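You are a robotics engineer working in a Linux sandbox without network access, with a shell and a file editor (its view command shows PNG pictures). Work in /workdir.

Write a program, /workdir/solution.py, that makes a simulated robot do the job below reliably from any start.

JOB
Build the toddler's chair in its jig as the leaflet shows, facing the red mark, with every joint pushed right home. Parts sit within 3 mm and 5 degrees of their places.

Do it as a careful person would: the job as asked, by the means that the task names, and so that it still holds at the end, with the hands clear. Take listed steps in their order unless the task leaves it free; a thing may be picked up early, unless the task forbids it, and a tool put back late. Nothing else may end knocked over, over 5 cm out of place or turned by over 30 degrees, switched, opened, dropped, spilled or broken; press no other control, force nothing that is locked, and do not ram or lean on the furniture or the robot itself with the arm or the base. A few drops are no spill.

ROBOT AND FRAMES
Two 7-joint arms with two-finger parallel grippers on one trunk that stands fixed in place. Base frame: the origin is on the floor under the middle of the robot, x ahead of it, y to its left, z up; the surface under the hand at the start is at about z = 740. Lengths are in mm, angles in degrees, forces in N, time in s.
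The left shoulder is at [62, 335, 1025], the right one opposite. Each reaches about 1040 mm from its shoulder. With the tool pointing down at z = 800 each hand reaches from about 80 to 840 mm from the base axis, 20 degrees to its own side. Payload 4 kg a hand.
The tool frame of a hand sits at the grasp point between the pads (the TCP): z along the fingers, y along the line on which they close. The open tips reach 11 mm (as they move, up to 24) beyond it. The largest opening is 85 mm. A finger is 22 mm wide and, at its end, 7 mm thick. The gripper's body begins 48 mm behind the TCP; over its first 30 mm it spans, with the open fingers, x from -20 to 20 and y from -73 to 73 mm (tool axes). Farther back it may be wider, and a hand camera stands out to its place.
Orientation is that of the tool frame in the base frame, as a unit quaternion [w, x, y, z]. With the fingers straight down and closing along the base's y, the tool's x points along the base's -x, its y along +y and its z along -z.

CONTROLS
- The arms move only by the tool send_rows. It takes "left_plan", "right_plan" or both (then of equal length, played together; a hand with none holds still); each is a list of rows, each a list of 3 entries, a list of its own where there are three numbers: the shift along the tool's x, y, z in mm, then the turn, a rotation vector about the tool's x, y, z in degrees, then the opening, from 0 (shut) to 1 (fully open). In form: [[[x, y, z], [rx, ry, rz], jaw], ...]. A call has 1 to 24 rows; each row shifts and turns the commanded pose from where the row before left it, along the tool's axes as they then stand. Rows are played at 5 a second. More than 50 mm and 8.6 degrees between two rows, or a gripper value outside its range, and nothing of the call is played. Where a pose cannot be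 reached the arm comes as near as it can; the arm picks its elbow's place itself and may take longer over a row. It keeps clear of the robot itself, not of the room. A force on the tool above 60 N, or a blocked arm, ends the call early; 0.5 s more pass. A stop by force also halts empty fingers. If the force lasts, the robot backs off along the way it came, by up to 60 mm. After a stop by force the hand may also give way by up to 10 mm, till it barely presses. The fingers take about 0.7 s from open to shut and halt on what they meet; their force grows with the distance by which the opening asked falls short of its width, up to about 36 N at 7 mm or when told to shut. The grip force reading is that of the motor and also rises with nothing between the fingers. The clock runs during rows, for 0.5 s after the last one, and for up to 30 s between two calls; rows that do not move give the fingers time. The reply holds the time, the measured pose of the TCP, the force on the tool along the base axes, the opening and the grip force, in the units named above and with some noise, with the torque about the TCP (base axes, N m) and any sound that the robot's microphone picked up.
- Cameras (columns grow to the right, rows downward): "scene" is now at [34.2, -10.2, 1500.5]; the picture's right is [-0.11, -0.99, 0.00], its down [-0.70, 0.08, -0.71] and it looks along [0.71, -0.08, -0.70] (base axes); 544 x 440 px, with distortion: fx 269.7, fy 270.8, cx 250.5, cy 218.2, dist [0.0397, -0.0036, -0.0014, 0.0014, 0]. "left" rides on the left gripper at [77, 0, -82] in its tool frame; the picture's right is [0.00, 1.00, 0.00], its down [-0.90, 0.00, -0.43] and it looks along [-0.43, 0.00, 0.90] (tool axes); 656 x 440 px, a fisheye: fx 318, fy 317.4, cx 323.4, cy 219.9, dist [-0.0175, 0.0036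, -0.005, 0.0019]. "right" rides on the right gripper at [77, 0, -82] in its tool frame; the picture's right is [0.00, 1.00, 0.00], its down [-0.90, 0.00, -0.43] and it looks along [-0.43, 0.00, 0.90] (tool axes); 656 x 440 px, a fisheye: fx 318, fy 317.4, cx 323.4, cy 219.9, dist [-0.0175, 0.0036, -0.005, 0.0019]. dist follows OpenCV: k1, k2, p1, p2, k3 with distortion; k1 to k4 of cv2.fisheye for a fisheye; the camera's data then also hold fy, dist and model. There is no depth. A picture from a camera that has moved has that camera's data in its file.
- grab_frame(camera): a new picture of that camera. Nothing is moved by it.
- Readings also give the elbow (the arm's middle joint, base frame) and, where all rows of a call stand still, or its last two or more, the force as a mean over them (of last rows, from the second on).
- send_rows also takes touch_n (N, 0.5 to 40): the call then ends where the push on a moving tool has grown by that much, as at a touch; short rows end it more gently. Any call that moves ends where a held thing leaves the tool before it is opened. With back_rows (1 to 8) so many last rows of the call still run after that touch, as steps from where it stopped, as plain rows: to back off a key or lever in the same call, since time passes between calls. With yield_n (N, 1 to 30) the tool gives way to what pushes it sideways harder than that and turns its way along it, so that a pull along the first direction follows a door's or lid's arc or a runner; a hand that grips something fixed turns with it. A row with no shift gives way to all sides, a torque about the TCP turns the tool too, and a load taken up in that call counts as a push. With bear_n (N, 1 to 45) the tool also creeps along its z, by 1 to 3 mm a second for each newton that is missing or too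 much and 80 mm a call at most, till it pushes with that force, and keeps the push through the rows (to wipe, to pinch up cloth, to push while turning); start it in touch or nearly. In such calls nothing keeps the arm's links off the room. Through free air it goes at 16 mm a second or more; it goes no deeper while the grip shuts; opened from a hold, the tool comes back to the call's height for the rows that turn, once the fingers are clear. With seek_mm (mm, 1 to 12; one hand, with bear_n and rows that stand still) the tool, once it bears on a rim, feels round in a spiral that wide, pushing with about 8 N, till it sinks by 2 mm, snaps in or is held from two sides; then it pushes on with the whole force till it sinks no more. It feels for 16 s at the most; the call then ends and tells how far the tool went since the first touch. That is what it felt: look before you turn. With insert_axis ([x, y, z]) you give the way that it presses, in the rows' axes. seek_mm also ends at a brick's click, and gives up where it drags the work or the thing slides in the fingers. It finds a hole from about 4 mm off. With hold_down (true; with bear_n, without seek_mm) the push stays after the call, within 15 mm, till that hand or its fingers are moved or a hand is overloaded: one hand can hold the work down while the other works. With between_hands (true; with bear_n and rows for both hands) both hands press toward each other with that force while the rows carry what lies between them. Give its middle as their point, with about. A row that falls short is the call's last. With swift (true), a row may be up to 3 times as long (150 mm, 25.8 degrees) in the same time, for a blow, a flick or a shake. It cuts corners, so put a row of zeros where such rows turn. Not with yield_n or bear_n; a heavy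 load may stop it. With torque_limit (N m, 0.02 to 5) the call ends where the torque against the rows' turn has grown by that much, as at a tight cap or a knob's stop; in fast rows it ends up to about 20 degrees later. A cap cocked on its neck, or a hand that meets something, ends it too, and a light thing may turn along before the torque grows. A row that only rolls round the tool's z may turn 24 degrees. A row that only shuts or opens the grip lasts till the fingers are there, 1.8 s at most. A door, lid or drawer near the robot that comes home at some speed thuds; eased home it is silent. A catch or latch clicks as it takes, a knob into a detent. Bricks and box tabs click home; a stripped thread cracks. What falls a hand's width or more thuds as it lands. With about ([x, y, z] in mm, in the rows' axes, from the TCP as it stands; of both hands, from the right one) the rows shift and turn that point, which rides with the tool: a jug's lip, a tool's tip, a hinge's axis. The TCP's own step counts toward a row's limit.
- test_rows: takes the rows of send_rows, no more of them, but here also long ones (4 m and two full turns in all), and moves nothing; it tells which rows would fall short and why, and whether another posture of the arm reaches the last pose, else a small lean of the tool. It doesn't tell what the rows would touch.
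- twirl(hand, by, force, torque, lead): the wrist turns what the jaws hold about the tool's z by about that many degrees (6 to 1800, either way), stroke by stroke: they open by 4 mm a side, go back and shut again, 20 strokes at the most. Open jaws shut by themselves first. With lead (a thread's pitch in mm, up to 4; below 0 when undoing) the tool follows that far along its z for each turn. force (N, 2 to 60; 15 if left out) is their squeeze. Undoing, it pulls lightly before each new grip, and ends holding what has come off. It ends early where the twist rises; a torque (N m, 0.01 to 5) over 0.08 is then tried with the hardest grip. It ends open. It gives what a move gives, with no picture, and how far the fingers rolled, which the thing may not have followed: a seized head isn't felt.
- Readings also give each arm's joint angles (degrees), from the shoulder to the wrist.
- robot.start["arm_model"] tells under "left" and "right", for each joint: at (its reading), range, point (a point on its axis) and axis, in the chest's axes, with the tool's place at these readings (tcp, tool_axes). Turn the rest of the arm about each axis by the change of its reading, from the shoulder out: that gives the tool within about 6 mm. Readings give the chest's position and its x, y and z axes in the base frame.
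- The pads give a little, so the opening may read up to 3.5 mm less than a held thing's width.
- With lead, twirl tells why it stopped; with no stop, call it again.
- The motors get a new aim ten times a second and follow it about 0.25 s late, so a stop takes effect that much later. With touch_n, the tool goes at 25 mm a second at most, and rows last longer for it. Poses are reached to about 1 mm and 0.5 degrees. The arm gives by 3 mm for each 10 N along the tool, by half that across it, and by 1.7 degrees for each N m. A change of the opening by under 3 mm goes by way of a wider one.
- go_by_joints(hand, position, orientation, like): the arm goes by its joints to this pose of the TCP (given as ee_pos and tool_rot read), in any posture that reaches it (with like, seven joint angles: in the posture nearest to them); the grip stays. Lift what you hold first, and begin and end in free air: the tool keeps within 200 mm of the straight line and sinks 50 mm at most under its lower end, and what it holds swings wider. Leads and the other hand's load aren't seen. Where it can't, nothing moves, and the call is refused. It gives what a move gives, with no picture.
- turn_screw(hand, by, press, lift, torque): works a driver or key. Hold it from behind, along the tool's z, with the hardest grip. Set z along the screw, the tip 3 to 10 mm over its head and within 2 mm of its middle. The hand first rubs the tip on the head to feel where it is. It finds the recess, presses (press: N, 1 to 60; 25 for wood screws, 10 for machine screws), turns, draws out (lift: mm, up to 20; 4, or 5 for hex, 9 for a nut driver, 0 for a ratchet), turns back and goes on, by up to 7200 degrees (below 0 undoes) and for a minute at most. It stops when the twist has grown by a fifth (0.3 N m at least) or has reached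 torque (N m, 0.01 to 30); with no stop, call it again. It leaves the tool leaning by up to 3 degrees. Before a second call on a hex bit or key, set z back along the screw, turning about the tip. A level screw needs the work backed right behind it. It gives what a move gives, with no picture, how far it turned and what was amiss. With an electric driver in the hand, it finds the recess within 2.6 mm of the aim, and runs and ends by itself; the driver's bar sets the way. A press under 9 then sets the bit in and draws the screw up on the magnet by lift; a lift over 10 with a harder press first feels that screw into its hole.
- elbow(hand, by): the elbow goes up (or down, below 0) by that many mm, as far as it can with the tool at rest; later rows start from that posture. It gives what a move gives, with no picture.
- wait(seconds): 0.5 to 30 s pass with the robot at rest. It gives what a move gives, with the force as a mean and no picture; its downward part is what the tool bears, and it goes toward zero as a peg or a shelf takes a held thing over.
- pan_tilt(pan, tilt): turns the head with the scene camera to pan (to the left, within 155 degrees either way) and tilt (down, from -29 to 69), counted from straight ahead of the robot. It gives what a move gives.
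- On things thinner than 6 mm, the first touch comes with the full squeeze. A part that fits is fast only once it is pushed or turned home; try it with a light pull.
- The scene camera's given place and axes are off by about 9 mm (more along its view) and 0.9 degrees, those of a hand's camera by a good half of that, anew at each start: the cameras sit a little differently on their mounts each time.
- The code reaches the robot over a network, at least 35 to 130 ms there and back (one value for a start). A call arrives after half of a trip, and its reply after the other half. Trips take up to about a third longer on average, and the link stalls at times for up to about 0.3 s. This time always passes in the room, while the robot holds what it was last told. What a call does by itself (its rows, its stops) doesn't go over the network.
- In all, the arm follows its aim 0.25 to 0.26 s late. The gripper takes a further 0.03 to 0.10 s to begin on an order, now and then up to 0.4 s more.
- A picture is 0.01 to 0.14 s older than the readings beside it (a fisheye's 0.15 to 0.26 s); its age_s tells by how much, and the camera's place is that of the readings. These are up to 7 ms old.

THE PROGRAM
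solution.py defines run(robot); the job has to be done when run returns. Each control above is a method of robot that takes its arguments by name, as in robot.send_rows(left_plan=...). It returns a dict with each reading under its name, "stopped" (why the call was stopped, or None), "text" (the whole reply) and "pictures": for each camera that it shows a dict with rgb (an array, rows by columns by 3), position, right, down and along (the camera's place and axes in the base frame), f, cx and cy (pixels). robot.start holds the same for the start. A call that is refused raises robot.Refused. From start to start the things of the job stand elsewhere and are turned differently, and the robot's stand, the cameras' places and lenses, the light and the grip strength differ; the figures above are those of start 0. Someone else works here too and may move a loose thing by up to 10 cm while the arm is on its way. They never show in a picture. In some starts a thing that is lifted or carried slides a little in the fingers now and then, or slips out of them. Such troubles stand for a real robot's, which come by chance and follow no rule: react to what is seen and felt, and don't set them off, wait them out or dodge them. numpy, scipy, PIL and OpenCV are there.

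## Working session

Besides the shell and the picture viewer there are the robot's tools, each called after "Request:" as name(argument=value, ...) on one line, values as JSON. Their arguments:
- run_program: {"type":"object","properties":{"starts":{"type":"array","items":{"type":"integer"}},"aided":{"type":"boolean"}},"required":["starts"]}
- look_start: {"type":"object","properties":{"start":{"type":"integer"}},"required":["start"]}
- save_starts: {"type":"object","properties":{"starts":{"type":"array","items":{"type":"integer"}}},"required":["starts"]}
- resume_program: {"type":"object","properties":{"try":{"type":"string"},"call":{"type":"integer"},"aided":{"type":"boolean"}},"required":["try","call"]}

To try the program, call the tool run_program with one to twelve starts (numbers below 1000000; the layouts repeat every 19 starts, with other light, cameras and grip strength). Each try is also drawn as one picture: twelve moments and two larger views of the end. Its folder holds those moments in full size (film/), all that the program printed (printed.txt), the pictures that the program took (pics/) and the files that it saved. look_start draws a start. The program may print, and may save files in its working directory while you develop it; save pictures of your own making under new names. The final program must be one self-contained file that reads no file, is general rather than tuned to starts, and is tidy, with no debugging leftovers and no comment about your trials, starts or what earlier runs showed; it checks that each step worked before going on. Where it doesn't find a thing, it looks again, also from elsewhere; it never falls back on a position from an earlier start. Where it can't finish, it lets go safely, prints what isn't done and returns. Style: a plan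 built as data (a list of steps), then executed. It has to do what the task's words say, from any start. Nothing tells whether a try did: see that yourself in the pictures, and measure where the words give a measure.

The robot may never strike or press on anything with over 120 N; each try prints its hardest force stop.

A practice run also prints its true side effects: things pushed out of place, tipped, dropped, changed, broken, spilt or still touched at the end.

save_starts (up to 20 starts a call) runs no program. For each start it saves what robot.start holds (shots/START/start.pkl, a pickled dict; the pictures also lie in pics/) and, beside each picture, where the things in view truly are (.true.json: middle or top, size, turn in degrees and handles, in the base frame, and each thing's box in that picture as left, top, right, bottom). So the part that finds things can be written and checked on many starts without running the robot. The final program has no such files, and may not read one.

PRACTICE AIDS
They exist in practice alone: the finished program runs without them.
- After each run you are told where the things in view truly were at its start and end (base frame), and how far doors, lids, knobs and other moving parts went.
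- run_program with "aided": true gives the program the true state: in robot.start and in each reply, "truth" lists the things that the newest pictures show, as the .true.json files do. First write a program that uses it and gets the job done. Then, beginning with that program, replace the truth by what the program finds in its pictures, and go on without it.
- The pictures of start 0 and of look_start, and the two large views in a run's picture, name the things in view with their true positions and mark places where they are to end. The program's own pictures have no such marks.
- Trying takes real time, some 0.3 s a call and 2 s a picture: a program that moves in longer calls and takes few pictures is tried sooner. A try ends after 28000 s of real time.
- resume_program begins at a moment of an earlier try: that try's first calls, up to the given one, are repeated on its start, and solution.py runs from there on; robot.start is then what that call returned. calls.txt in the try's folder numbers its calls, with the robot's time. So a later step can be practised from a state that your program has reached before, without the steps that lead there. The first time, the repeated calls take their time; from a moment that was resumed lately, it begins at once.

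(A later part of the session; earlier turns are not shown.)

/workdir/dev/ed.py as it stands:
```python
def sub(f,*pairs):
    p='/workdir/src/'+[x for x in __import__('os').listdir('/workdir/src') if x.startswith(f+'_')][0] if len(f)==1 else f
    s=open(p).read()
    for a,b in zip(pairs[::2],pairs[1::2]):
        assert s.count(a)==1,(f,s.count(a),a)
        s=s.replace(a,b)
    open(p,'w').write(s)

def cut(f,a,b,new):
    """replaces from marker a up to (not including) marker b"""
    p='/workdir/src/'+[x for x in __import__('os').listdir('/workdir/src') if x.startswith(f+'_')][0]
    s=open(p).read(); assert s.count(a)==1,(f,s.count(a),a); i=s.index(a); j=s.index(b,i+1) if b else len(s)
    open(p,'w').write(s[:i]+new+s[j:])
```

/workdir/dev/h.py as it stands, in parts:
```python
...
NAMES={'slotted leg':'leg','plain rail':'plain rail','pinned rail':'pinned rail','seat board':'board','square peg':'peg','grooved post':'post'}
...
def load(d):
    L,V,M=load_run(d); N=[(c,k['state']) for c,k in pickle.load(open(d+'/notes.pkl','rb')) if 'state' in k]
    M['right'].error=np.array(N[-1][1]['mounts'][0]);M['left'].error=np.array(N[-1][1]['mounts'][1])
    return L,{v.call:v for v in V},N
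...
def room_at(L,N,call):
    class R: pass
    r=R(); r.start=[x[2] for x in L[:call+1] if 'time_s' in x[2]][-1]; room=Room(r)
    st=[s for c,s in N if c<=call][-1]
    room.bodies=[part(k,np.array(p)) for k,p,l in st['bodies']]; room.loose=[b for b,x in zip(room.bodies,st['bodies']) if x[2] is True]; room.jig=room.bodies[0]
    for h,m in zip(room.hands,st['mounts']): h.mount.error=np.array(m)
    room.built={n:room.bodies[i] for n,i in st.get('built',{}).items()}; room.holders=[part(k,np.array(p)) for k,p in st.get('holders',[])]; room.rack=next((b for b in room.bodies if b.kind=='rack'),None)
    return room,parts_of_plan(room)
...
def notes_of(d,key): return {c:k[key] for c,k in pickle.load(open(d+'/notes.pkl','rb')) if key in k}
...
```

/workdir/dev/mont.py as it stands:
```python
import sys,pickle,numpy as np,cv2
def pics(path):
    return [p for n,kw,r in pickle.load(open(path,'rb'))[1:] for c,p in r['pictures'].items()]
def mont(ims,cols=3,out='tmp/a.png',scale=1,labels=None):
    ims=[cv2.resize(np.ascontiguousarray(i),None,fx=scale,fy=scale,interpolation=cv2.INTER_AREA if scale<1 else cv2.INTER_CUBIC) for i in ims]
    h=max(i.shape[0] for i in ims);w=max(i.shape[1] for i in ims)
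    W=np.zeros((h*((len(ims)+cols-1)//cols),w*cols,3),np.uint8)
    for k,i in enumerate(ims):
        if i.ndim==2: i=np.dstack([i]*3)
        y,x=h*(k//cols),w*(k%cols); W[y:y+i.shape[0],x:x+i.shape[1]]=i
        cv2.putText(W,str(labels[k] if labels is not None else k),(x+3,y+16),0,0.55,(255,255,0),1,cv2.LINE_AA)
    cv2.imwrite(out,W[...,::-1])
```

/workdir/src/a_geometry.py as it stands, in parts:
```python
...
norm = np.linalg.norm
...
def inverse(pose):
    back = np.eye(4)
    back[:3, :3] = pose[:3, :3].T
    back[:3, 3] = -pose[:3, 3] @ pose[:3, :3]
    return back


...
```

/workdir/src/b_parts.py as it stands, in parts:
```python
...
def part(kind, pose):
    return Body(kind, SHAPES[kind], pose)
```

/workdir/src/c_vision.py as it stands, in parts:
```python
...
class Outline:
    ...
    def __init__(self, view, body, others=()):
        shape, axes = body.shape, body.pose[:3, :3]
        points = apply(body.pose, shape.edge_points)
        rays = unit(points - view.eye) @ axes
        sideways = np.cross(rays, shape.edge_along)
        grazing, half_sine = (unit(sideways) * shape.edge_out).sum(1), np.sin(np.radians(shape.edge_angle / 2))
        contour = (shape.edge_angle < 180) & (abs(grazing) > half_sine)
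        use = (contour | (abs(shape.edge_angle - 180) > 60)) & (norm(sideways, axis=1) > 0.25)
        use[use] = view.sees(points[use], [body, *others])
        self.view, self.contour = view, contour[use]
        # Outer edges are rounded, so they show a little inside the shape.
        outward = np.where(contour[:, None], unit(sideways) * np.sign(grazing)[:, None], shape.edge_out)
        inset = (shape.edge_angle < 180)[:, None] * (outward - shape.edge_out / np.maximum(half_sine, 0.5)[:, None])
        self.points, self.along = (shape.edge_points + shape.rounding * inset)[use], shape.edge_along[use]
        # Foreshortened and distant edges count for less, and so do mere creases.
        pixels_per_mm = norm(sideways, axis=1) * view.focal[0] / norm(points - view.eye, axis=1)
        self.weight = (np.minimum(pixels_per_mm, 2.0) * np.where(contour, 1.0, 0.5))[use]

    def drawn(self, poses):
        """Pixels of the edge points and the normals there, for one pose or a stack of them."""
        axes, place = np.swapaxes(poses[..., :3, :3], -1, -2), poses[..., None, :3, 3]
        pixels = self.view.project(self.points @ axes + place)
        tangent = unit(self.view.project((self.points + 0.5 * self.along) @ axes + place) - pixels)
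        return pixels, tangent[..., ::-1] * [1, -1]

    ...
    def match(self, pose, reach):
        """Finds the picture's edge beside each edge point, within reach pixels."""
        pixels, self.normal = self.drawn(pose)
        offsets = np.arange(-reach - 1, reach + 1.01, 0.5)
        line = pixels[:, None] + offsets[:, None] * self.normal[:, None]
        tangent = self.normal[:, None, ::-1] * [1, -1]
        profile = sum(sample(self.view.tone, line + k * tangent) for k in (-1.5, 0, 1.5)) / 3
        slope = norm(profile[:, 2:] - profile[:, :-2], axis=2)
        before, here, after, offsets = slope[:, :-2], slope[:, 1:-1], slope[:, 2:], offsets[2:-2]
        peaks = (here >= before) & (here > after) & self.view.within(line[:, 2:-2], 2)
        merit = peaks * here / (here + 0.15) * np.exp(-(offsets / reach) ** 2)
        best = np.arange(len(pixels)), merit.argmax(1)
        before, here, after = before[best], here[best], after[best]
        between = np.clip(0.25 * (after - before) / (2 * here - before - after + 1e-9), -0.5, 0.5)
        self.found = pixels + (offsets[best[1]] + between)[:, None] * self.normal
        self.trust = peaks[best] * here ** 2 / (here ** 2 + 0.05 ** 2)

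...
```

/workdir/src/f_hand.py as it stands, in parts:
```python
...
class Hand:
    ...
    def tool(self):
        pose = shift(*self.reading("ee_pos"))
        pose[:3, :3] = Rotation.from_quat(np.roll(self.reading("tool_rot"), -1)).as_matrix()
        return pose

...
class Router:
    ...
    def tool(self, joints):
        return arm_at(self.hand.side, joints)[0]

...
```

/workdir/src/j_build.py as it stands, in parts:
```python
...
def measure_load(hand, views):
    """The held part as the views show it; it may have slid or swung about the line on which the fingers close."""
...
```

```bash
cd /workdir; export OMP_NUM_THREADS=1; cat > dev/t16.py <<'EOF'
"""replays measure_load"""
exec(open('dev/h.py').read())
def truth_off(b): return ''
def note(*a,**k):
    global last; last=a
E=[]
for d in sys.argv[1:]:
    L,V,N=load(d)
    for c,(kind,thought,seen) in notes_of(d,'held').items():
        if c not in V: continue
        room,steps=room_at(L,N,c); v=V[c]; hand=[h for h in room.hands if h.name==v.hand][0]
        room.bodies=[b for b in room.bodies if b not in room.loose]
        hand.load=part(kind,inverse(hand.tool)@thought); b=measure_load(hand,[v])
        T=[t for t in v.truth or [] if NAMES.get(t['name'])==kind and norm(t['centre']-b.middle)<30]
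        if T: E.append(T[0]['centre']-b.middle)
        if kind in('slat','top rail') or T and norm(E[-1])>2.5: print(d[-7:],c,kind,'cam',round(hand.tool[2,0],1),*last[2:4],T and E[-1].round(1))
print(np.sqrt(np.mean(np.square(E),0)),len(E))
EOF
python dev/t16.py runs/020_start{0,3,14,18} > tmp/o1; python - <<'EOF'
exec(open('dev/ed.py').read())
sub('c','''        pixels_per_mm = norm(sideways, axis=1) * view.focal[0] / norm(points - view.eye, axis=1)
        self.weight = (np.minimum(pixels_per_mm, 2.0) * np.where(contour, 1.0, 0.5))[use]
''','''        pixels_per_mm = view.focal[0] / norm(points - view.eye, axis=1)
        self.weight = (np.minimum(norm(sideways, axis=1) * pixels_per_mm, 2.0) * np.where(contour, 1.0, 0.5))[use]
        # Edges right before the lens are matched in coarser steps than pixels.
        self.stride = np.maximum(pixels_per_mm[use, None] / 3, 1.0)
''','''        pixels, self.normal = self.drawn(pose)
        offsets = np.arange(-reach - 1, reach + 1.01, 0.5)
        line = pixels[:, None] + offsets[:, None] * self.normal[:, None]
        tangent = self.normal[:, None, ::-1] * [1, -1]
''','''        pixels, normal = self.drawn(pose)
        step, self.normal = normal * self.stride, normal / self.stride
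        offsets = np.arange(-reach - 1, reach + 1.01, 0.5)
        line = pixels[:, None] + offsets[:, None] * step[:, None]
        tangent = step[:, None, ::-1] * [1, -1]
''','''[:, None] * self.normal
        self.trust''','''[:, None] * step
        self.trust''')
EOF
python dev/t16.py runs/020_start{0,3,14,18} > tmp/o2; cat tmp/o1; echo; cat tmp/o2
```

```text
_start0 461 slat cam -0.4 [ 0.24 -0.27  1.49 -0.78  0.08 -0.26] [0.55, 0.54, 0.61, 0.62] []
_start0 489 slat cam -0.4 [  0.11  -0.82 -11.87  -5.61  -0.04  -0.  ] [0.42, 0.53, 0.6, 0.59] []
_start0 510 slat cam -0.4 [ 0.01 -0.19 -1.39 -0.38  0.04 -0.19] [0.55, 0.58, 0.65, 0.64] []
_start0 538 top rail cam -0.6 [ 0.18 -1.38  0.74 -1.97 -0.   -0.2 ] [0.46, 0.5, 0.52, 0.51] []
_start3 162 plain rail cam 0.0 [-0.05  0.63 -2.69  2.18 -0.01  0.15] [0.6, 0.65, 0.65, 0.57] [0.4 0.4 3. ]
_start3 455 slat cam 0.8 [-0.33 -0.01 -2.15 -0.02 -0.01  0.18] [0.65, 0.65, 0.42, 0.58] []
_start3 522 slat cam 0.8 [ 1.29  1.69 -5.6   2.04 -1.96 -0.07] [0.72, 0.76, 0.82, 0.75] []
_start3 543 slat cam -0.7 [ 0.01  0.76 17.15  6.74 -0.06  0.06] [0.48, 0.53, 0.68, 0.52] []
_start3 620 slat cam -0.7 [ 0.03 -4.31 -8.23 -4.66 -0.01  0.09] [0.55, 0.55, 0.75, 0.75] []
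start14 175 plain rail cam 0.4 [-0.2   1.84 -4.16  4.76 -0.02 -0.25] [0.66, 0.72, 0.72, 0.72] [ 0.4 -0.6  3.2]
start14 549 slat cam 0.7 [ 0.04 -0.07 -3.07 -0.17 -0.01  0.02] [0.61, 0.61, 0.64, 0.62] []
start14 579 slat cam -0.7 [ 0.07  1.63  6.99  4.09 -0.12  0.01] [0.56, 0.63, 0.6, 0.69] []
start14 583 slat cam -0.7 [ -0.12  -1.67 -14.77  -7.53   0.08  -0.06] [0.32, 0.53, 0.64, 0.62] []
start14 601 slat cam -0.7 [ 0.01 -1.93 -3.5  -2.38 -0.05 -0.01] [0.57, 0.62, 0.75, 0.74] []
start18 589 slat cam 0.3 [ 0.04  0.27 -2.01  0.59  0.    0.07] [0.59, 0.62, 0.66, 0.66] []
start18 610 slat cam 0.3 [ 0.09  0.3  -1.87  0.73  0.02  0.03] [0.59, 0.6, 0.61, 0.61] []
start18 639 slat cam -0.3 [ 0.21  0.16 -0.94  0.44 -0.03 -0.09] [0.61, 0.6, 0.62, 0.62] []
start18 661 top rail cam 0.3 [-0.37 -0.15 -1.03 -0.35 -0.02 -0.17] [0.56, 0.56, 0.53, 0.52] []
[0.4  0.46 0.89] 66

_start0 461 slat cam -0.4 [ 0.27 -0.28  1.51 -0.79  0.06 -0.24] [0.61, 0.6, 0.63, 0.66] []
_start0 489 slat cam -0.4 [ 0.16 -1.66 -7.99 -4.16 -0.01 -0.12] [0.5, 0.6, 0.65, 0.64] []
_start0 510 slat cam -0.4 [-0.02 -0.01 -1.92  0.   -0.05 -0.2 ] [0.66, 0.62, 0.67, 0.68] []
_start0 538 top rail cam -0.6 [ 0.2  -1.36  0.62 -1.92  0.   -0.18] [0.59, 0.67, 0.72, 0.74] []
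_start3 455 slat cam 0.8 [-0.33 -0.01 -2.15 -0.02 -0.01  0.18] [0.65, 0.65, 0.46, 0.58] []
_start3 522 slat cam 0.8 [ 1.29  1.69 -5.6   2.04 -1.96 -0.07] [0.72, 0.76, 0.82, 0.75] []
_start3 543 slat cam -0.7 [-0.01  0.72 16.72  6.42 -0.02  0.05] [0.61, 0.77, 0.83, 0.77] []
_start3 620 slat cam -0.7 [ 0.03 -4.56 -9.21 -5.36 -0.01  0.09] [0.68, 0.69, 0.87, 0.87] []
start14 175 plain rail cam 0.4 [-0.2   1.84 -4.16  4.76 -0.02 -0.25] [0.66, 0.72, 0.72, 0.72] [ 0.4 -0.6  3.2]
start14 549 slat cam 0.7 [ 0.04 -0.07 -3.07 -0.17 -0.01  0.02] [0.61, 0.61, 0.64, 0.62] []
start14 579 slat cam -0.7 [ 0.05  1.62  6.95  4.12 -0.06  0.01] [0.72, 0.79, 0.81, 0.85] []
start14 583 slat cam -0.7 [ -0.08  -1.26 -10.2   -4.44   0.    -0.08] [0.6, 0.81, 0.81, 0.71] []
start14 601 slat cam -0.7 [-0.01 -2.   -6.64 -4.59 -0.03 -0.02] [0.75, 0.83, 0.85, 0.85] []
start18 589 slat cam 0.3 [ 0.06  0.23 -2.    0.5   0.    0.08] [0.61, 0.64, 0.68, 0.69] []
start18 610 slat cam 0.3 [ 0.07  0.32 -1.57  0.78  0.02  0.04] [0.62, 0.63, 0.62, 0.62] []
start18 639 slat cam -0.3 [ 0.18  0.15 -0.91  0.42 -0.01 -0.04] [0.68, 0.65, 0.7, 0.69] []
start18 661 top rail cam 0.3 [-0.37 -0.15 -1.04 -0.36 -0.02 -0.17] [0.57, 0.58, 0.54, 0.53] []
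[0.4  0.46 0.82] 66
```

```bash
cd /workdir; ls; wc -l src/*.py; ls runs | tail -20; nproc
```

```text
dev
pics
runs
shots
solution.py
src
start0
tmp
   210 src/a_geometry.py
   113 src/b_parts.py
   291 src/c_vision.py
   229 src/d_search.py
    89 src/e_reach.py
   283 src/f_hand.py
   358 src/h_grasp.py
   146 src/i_look.py
   331 src/j_build.py
    87 src/k_plan.py
  2137 total
009_start18
010_start16
010_start18
011_start18
012_start18
013_start16
013_start3
014_start16
015_start16
016_start16
017_start0
017_start14
017_start18
017_start3
018_start14
019_start14
020_start0
020_start14
020_start18
020_start3
2
```

```bash
cd /workdir; cat src/j_build.py src/k_plan.py
```

```text
# ---------------------------------------------------------------------------- building

TOUCH_N, PUSH_N = 6.0, 9.0
SEEK = [(0, 0), (0, 0), (1.8, 0), (-1.8, 0), (0, 1.8), (0, -1.8)]


def reach_for(room, carry):
    """Brings the hand over the body and makes sure of its place."""
    hand, body, thought = carry.hand, carry.body, carry.body.pose
    note('==', carry.step.name, body.middle, cdesc(carry), state=state_of(room))
    hand.other.park()
    hand.travel(carry.pick.lookout)
    hand.grip(85)
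    if body is room.rack:
        follow_rack(room, [hand.look()])
    else:
        review(room, body, hand.look())
    if room.lost or max(offset_of(body.pose, thought)) > 3:
        raise Trouble("the parts do not lie as they were last seen")
    carry.pick.tool = body.pose @ inverse(thought) @ carry.pick.tool


def close_in(hand, way):
    """Takes the open fingers to the approach's pose; False if they meet something on the way."""
    hand.grip(way.opening)
    hand.travel(way.entry)
    return not hand.line(way.tool, 5, touch_n=TOUCH_N) or offset_of(hand.tool, way.tool)[0] < 3


def shove(room, carry):
    """Slides the rack or a part over the table with the finger tips."""
    hand, body = carry.hand, carry.body
    offset = carry.put.entry.tool[:3, 3] - carry.pick.entry.tool[:3, 3]
    reach_for(room, carry)
    if close_in(hand, carry.pick):
        hand.line(shift(*offset + 3 * unit(offset)) @ carry.pick.tool, 5, touch_n=12)
        note('slid', offset, off(hand.tool, shift(*offset) @ carry.pick.tool), hand.reading('ft_force'))
    hand.line(shift(*30 * UP - 3 * unit(offset)) @ hand.aim, 10)
    if body is room.rack:
        hand.travel(carry.put.lookout)
        follow_rack(room, [hand.look()], offset)
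    else:
        body.pose = carry.step.place
        room.lose(body)


def pick_up(carry):
    """Grips the part and lifts it; where the fingers meet something else, they draw back."""
    hand, body, way = carry.hand, carry.body, carry.pick
    blocked = not close_in(hand, way)
    if not blocked:
        hand.hone(way.tool, 1.2)
        hand.grip(0)
    if blocked or not -4 < hand.opening - carry.grasp.width < 4 + norm(carry.skew) / 2:
        note('BAD GRIP', blocked, hand.opening, off(hand.tool, way.tool))
        hand.grip(way.opening)
        hand.line(way.entry.tool, 10)
        hand.travel(way.lookout)
        hand.room.misses.append(way.tool)
        hand.room.lose(body)
        raise Trouble(f"the fingers did not close on the {body.kind}")
    hand.load = body.at(inverse(carry.grasp.pose))
    if not any(carry.skew):
        # The fingers centre and square the part between them; along the pads it stays where it was.
        miss = inverse(hand.tool) @ way.tool
        hand.load.pose = shift(*miss[:3, 3] * [1, 0, 1]) @ turn(y=turn_of(miss)[1]) @ hand.load.pose
    hand.room.remove(body)
    gripped = hand.opening
    if hand.line(shift(z=way.exit[2, 3] - way.tool[2, 3]) @ hand.aim, 5, touch_n=25):
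        raise Trouble(f"the {body.kind} does not come free")
    if any(carry.skew): note('rolled', gripped, hand.opening)


def measure_load(hand, views):
    """The held part as the views show it; it may have slid or swung about the line on which the fingers close."""
    tool, bodies, thought = hand.tool, hand.room.bodies, hand.held
    pads = tool @ shift(z=12) @ turn(y=np.degrees(np.arctan2(tool[2, 0], tool[2, 2])))
    play = 0.1 if len(views) == 1 and thought.kind == "post" else 1.0
    options = [fit(thought, views, [0.15, 0.3, 3, 0.2, play, 0.2], bodies, about=pads)]
    for across, down, swing in ((0, 24, 3 * play), (3, 16, 30), (25, 6, 6)):
        slid = settle(thought, views, [across, 0, down, 0, swing, 0], bodies, pads, 1200)
        options.append(fit(slid, views, np.clip([across, 0, down, 0, swing, 0], 0.2, 3), bodies, about=pads))
    shares = [agreement(option, views, bodies)[0] for option in options]
    merits = shares - np.array([0, 0.04, 0.1, 0.12])
    # A single view cannot tell small shifts along its rays, so those count for little.
    plain = options[int(np.argmax(merits[:2]))]
    for i, option in enumerate(options[2:], 2):
        pixels = [[view.project(apply(body.pose, body.shape.corners)) for view in views] for body in (plain, option)]
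        if np.median(norm(np.subtract(*pixels), axis=2), axis=1).max() < 4:
            merits[i] -= 0.2
    seen = lengthwise(options[int(np.argmax(merits))], views, bodies, thought.shape.high[0] - 5)
    note('held', hand.opening, off(seen.pose, thought.pose), np.round(shares, 2).tolist(), truth_off(seen), held=(seen.kind, thought.pose, seen.pose))
    return seen


def board_offset(hand, step, views):
    """How far the hole in the board lies off the mortise under it, for a peg or a post."""
    boards = [body for body in hand.room.built.values() if body.kind == "board"]
    if step.kind not in ("peg", "post") or step.name == ASIDE or not boards:
        return np.zeros(3)
    mortise = step.place[:3, 3]
    board = min(boards, key=lambda body: norm(body.middle - mortise))
    if len(views) > 1:
        others = [hand.held, *hand.room.besides(board)]
        seen = fit(settle(board, views, [4, 4, 0, 0, 0, 1.5], others), views, [2, 2, 0, 0, 0, 1], others)
        board.pose = lengthwise(seen, views, others, 100).pose
    holes = apply(board.pose, [[-HALF_PITCH, 0, 0], [HALF_PITCH, 0, 0]])
    offset = min((holes - mortise) * [1, 1, 0], key=norm)
    if norm(offset) > 8:
        hand.room.lose(board)
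        raise Trouble("the board under it has shifted")
    return offset


def set_in(hand, step, way):
    """Lowers the held part into its place; returns the approach and how far from home it still is.

    A part that stands on the rim is lifted and tried again. One that binds in its joint is left
    there to be pushed, since drawing it out would lift its neighbours.
    """
    room = hand.room
    early = way.tool[2, 3] - way.entry.tool[2, 3] + step.depth + 6
    for failures, seek in enumerate(SEEK):
        hand.travel(way.lookout)
        views = [hand.look()]
        seen = measure_load(hand, views)
        if failures or max(np.divide(offset_of(seen.pose, hand.held.pose), [5, 2.5])) > 1:
            views += look_across(hand.other, seen.middle - 25 * UP)
            hand.other.park()
            seen = measure_load(hand, views)
        hand.load = seen.at(inverse(hand.tool) @ seen.pose)
        home = shift(*seek) @ step.place @ inverse(hand.load.pose)
        if max(offset_of(shift(z=early) @ home, way.tool)) > 4:
            way = put_approach(hand, step, Grasp(inverse(hand.load.pose), hand.opening), room.bodies)
            if way is None:
                raise Trouble(f"the {step.kind} has slid too far in the fingers")
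            early = way.tool[2, 3] - home[2, 3]
        aside = board_offset(hand, step, views)
        entry = shift(*aside + (step.depth + 6) * UP) @ home
        hand.travel(hand.stance(entry) or way.entry)
        try:
            hand.hone(entry, 0.7)
            touched = False
            if norm(aside) > 1.5:
                note('aside', aside)
                touched = hand.line(shift(z=-BOARD_HEIGHT) @ hand.aim, 4, touch_n=TOUCH_N)
                touched = touched or hand.line(shift(*-aside) @ hand.aim, 2, touch_n=TOUCH_N)
            sink = hand.tool[2, 3] - home[2, 3] - (early if early > 1 else -10)
            touched = touched or hand.line(shift(z=-sink) @ hand.aim, 4, touch_n=PUSH_N)
        except Slipped:
            note('SLIPPED at the place')
            return way, step.depth
        short = hand.tool[2, 3] - home[2, 3]
        note('in', touched, off(hand.tool, home), round(early, 1), hand.reading('ft_force'))
        if short < max(early + 4, step.depth - 7 - BOARD_HEIGHT * (norm(aside) > 0)):
            return way, short if touched else max(short, 3.0)
        hand.line(shift(z=entry[2, 3] - hand.tool[2, 3]) @ hand.tool, 5)
    raise Stuck(f"the {step.kind} does not go into its place")


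def let_go(hand, step, way):
    """Opens the fingers and draws them off the part, which is then taken to lie at the step's place."""
    body, hand.load = part(step.kind, step.place), None
    hand.room.lay(body)
    hand.grip(way.opening)
    if hand.room.readings.get('heard'): note('HEARD', hand.room.readings['heard'])
    leave = way.exit[:3, 3] - way.tool[:3, 3]
    leave[2] = max(way.exit[2, 3] - hand.aim[2, 3], min(leave[2], 30))
    hand.line(shift(*leave) @ hand.aim, 10)
    return body


def push_home(hand, body, seen):
    """Presses on a part's top with the shut fingers; returns how far from home it stays, or None."""
    room = hand.room
    high_end = seen.pose[2, 0] * seen.pose[:3, 0] * [1, 1, 0]
    spot = body.middle + (18 * unit(high_end) if norm(high_end) > 0.03 and body.kind not in SQUARE else 0)
    column = spot + np.outer(np.arange(0, 120, 0.25), UP)
    top = column[body.distance(column) < 0][-1]
    start = max(seen.middle[2] - body.middle[2], 0.0) + 14
    inward = unit((shoulder_of(hand.side) - top) * [1, 1, 0])
    probes, options = probes_of(hand_shape(0)), []
    for slant, heading, yaw in itertools.product(range(0, 60, 10), (0, -25, 25), range(0, 360, 30)):
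        tool = turn(*slant * apply(turn(z=heading), np.cross(UP, inward))) @ turn(z=yaw) @ DOWN
        tips = apply(tool, box(11, 7, (finger_reach(0),) * 2))
        lowest = tips[tips[:, 2] < tips[:, 2].min() + 2]
        tool = shift(*top - [*lowest.mean(0)[:2], tips[:, 2].min()]) @ tool
        stance = hand.stance(shift(z=start) @ tool)
        gaps = (room.gap(apply(tool, probes) + z * UP, room.bodies, 8) for z in np.arange(6, start + 6, 12))
        if stance and hand.stance(shift(z=-14) @ tool) and all(gap > 4 for gap in gaps):
            options.append((slant + abs(stance.joints - hand.joints).max() / 4, stance, tool))
    if not options:
        note('NO PUSH')
        return None
    _, stance, tool = min(options, key=lambda option: option[0])
    hand.grip(0)
    hand.travel(stance)
    touched = hand.line(shift(z=-14) @ tool, 4, touch_n=PUSH_N)
    short = hand.tool[2, 3] - tool[2, 3]
    note('pushed', touched, round(slant_of(tool)), off(hand.tool, tool)[:3])
    hand.line(stance.tool, 10)
    return short


def inspect(hand, body, lookout, rise):
    """Where a part that was set in really is, or None; it may stand up to rise short of home."""
    others = hand.room.besides(body)
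    hand.travel(lookout)
    hand.grip(85)
    views = [hand.look()]
    for slant in (-30, 10, None):
        raised = settle(body.at(shift(z=rise / 2) @ body.pose), views, [3, 3, 4 + rise / 2, 4, 4, 2], others)
        options = [fit(body, views, [1, 1, 0.2, 0.1, 0.1, 0.5], others), fit(raised, views, [2] * 6, others)]
        shares = [agreement(option, views, others)[0] for option in options]
        seen = options[int(shares[1] > shares[0] + 0.1 and max(offset_of(options[1].pose, body.pose)) > 4.5)]
        seen = lengthwise(seen, views, others, 100)
        note('placed', off(seen.pose, body.pose), np.round(shares, 2).tolist(), truth_off(body), placed=(seen.kind, body.pose, seen.pose))
        if slant is None or max(shares) > 0.45 and sits_at(seen, body):
            return seen if max(shares) > 0.4 else None
        views += look_down(hand, *body.middle[:2], slant, body.middle[2] - 100)


def sits_at(seen, body):
    return norm(seen.middle - body.middle) < 2.8 and offset_of(seen.pose, body.pose)[1] < 4


def make_sure(hand, step, body, way, short):
    """Pushes home a part that was let go short of it; returns where it then is, or None if it is gone."""
    if step.kind == "peg" and step.name != ASIDE:
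        # A seated peg looks much like its empty hole, so it is felt for.
        short = push_home(hand, body, body.at(shift(z=short) @ body.pose))
        if short is not None and short < 2.5:
            return body if short > -2.2 else None
    seen = inspect(hand, body, way.lookout, max(short or 0.0, 0.0))
    for _ in range(3 * (step.name != ASIDE)):
        if seen is None or sits_at(seen, body) and (short or 0.0) < 2:
            break
        short = push_home(hand, body, seen)
        if not sits_at(seen, body):
            seen = inspect(hand, body, way.lookout, seen.middle[2] - body.middle[2])
    return seen


def carry_out(room, step):
    """Fetches a part for the step, sets it in, pushes it home and checks it."""
    parts = [body for body in room.loose if body.kind == step.kind]
    if not parts:
        room.lost.append(part(step.kind, step.place))
        raise Trouble(f"no {step.kind} is at hand")
    carry = Planner(room).carry(step, parts)
    if not carry:
        room.lose(parts[0])
        raise Stuck(f"no hand can bring a {step.kind} to its place")
    if carry.step.name == SHOVE:
        shove(room, carry)
        return
    hand = carry.hand
    reach_for(room, carry)
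    pick_up(carry)
    way, short = set_in(hand, carry.step, carry.put)
    body = let_go(hand, carry.step, way)
    seen = make_sure(hand, carry.step, body, way, short)
    if seen is None:
        room.lose(body)
        raise Trouble(f"the {step.kind} is not where it was put")
    if not sits_at(seen, body):
        body.pose = seen.pose
        raise Trouble(f"the {step.kind} does not sit right")
    if carry.step.name == step.name:
        room.loose.remove(body)
        room.built[step.name] = body
        if step.kind == "board":
            body.pose = shift(z=body.middle[2] - seen.middle[2]) @ seen.pose


def ease_down(hand):
    """Lowers the held part onto whatever is under it and lets go."""
    start = hand.aim
    hand.line(shift(z=TABLE_Z - hand.held.middle[2]) @ start, 5, touch_n=TOUCH_N)
    body, hand.load = hand.held, None
    hand.room.lose(body)
    hand.grip(min(85.0, hand.opening + 20))
    hand.line(start)


def empty_hands(room):
    """Sets aside whatever a hand still holds."""
    for hand in room.hands:
        if hand.load:
            grasp = Grasp(inverse(hand.load.pose), hand.opening)
            for stop in free_places(room, hand.held):
                way = put_approach(hand, stop, grasp, room.bodies)
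                if way:
                    let_go(hand, stop, set_in(hand, stop, way)[0])
                    break
            else:
                ease_down(hand)


def put_rack_back(room):
    offset = room.rack_home[:3, 3] - room.rack.pose[:3, 3] if room.rack else np.zeros(3)
    if norm(offset) > 25:
        planner = Planner(room)
        carry = next(filter(None, (planner.shove(room.rack, share * offset) for share in (1, 0.85, 0.7))), None)
        if not carry:
            raise Stuck("no hand can put the rack back")
        shove(room, carry)
        if offset_of(room.rack.pose, room.rack_home)[0] > 25:
            raise Trouble("the rack is not back in its place")


def take_stock(room):
    """Counts as built the parts that were looked for and found to sit in their places."""
    for step, body in itertools.product(parts_of_plan(room), list(room.loose)):
        if step.name not in room.built and body.kind == step.kind and body in room.loose:
            if any(sits_at(body, body.at(step.place @ symmetry)) for symmetry in symmetries(step.kind)):
                room.loose.remove(body)
                room.built[step.name] = body


def check_chair(room):
    """Looks the chair over; a part that is no longer in its place counts as lost."""
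    views = look_round(room, SEAT)
    note('final', [(b.kind[:2], *np.round(agreement(b, views, room.besides(b)), 2).tolist()) for b in room.built.values()])
    for body in list(room.built.values()):
        if not still_there(room, body, views, 0.2):
            room.lose(body)
    if room.lost:
        raise Stuck(f"a {room.lost[0].kind} is no longer in its place")


# ---------------------------------------------------------------------------- the plan

Chore = collections.namedtuple("Chore", "name action")

BACK, FRONT, LEFT, RIGHT = HALF_PITCH, -HALF_PITCH, HALF_PITCH, -HALF_PITCH
POST_FOOT = SEAT - TENON
SLAT_FEET = {name: GROOVE_FOOT + i * SLAT_HEIGHT for i, name in enumerate(("lowest", "middle", "highest"))}
MOST_ATTEMPTS = 14


def at(x, y, z, heading):
    return shift(x, y, z) @ turn(z=heading)


PLAN = [
    Chore("finding the kit", lambda room: start(room)),
    Step("back left leg", "leg", at(BACK, LEFT, 0, 180), SOCKET),
    Step("back right leg", "leg", at(BACK, RIGHT, 0, 90), SOCKET),
    Step("front left leg", "leg", at(FRONT, LEFT, 0, 270), SOCKET),
    Step("front right leg", "leg", at(FRONT, RIGHT, 0, 0), SOCKET),
    Step("back rail", "plain rail", at(BACK, 0, RAIL_FOOT, 90), RAIL_HEIGHT),
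    Step("front rail", "plain rail", at(FRONT, 0, RAIL_FOOT, 90), RAIL_HEIGHT),
    Step("left rail", "pinned rail", at(0, LEFT, RAIL_FOOT, 0), RAIL_HEIGHT),
    Step("right rail", "pinned rail", at(0, RIGHT, RAIL_FOOT, 0), RAIL_HEIGHT),
    Step("rear middle board", "board", at(PIN_AT, 0, LEG_HEIGHT, 90), BOARD_HEIGHT, 11),
    Step("front middle board", "board", at(-PIN_AT, 0, LEG_HEIGHT, 90), BOARD_HEIGHT, 11),
    Step("back board", "board", at(BACK, 0, LEG_HEIGHT, 90), BOARD_HEIGHT, 15),
    Step("front board", "board", at(FRONT, 0, LEG_HEIGHT, 90), BOARD_HEIGHT, 15),
    Step("left peg", "peg", at(FRONT, LEFT, RAIL_FOOT, 0), SEAT - RAIL_FOOT, 30),
    Step("right peg", "peg", at(FRONT, RIGHT, RAIL_FOOT, 0), SEAT - RAIL_FOOT, 30),
    Step("left post", "post", at(BACK, LEFT, POST_FOOT, 270), TENON),
    Step("right post", "post", at(BACK, RIGHT, POST_FOOT, 90), TENON),
    *(Step(f"{name} slat", "slat", at(BACK, 0, POST_FOOT + foot, 90), POST_HEIGHT - foot,
           POST_SHOULDER - foot - 20) for name, foot in SLAT_FEET.items()),
    Step("top rail", "top rail", at(BACK, 0, POST_FOOT + POST_SHOULDER, 90),
         POST_HEIGHT - POST_SHOULDER, 11),
    Chore("putting the rack back", put_rack_back),
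    Chore("looking the chair over", check_chair),
]


def parts_of_plan(room):
    return [step.in_jig(room.jig) for step in PLAN if isinstance(step, Step)]


def still_to_do(room):
    return [step for step in PLAN if step.name not in room.built and step.name not in room.done]


def work_on(room, step):
    """Clears up after what went wrong before, or else does the step."""
    empty_hands(room)
    if room.lost:
        search(room)
        take_stock(room)
    elif isinstance(step, Chore):
        step.action(room)
        room.done.add(step.name)
    else:
        carry_out(room, step.in_jig(room.jig))


def withdraw(room):
    """Lets go of everything and takes both hands clear."""
    with contextlib.suppress(Trouble):
        empty_hands(room)
    for hand in room.hands:
        with contextlib.suppress(Trouble):
            if hand.load:
                ease_down(hand)
            hand.park()


def run(robot):
    """Works on the first step that is not done, till all are or one has failed too often."""
    room, attempts = Room(robot), collections.Counter()
    while (steps := still_to_do(room)) and attempts[steps[0]] < MOST_ATTEMPTS:
        attempts[steps[0]] += 1
        try:
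            work_on(room, steps[0])
        except Trouble as trouble:
            note(f"TROUBLE {steps[0].name}: {trouble}", room.readings.get('heard') or '')
            attempts[steps[0]] += 3 * isinstance(trouble, Stuck)
            if isinstance(trouble, Slipped):
                room.lose(trouble.body)
    withdraw(room)
    print(f"Not done: {', '.join(step.name for step in steps)}." if steps else "The chair is built.")
```

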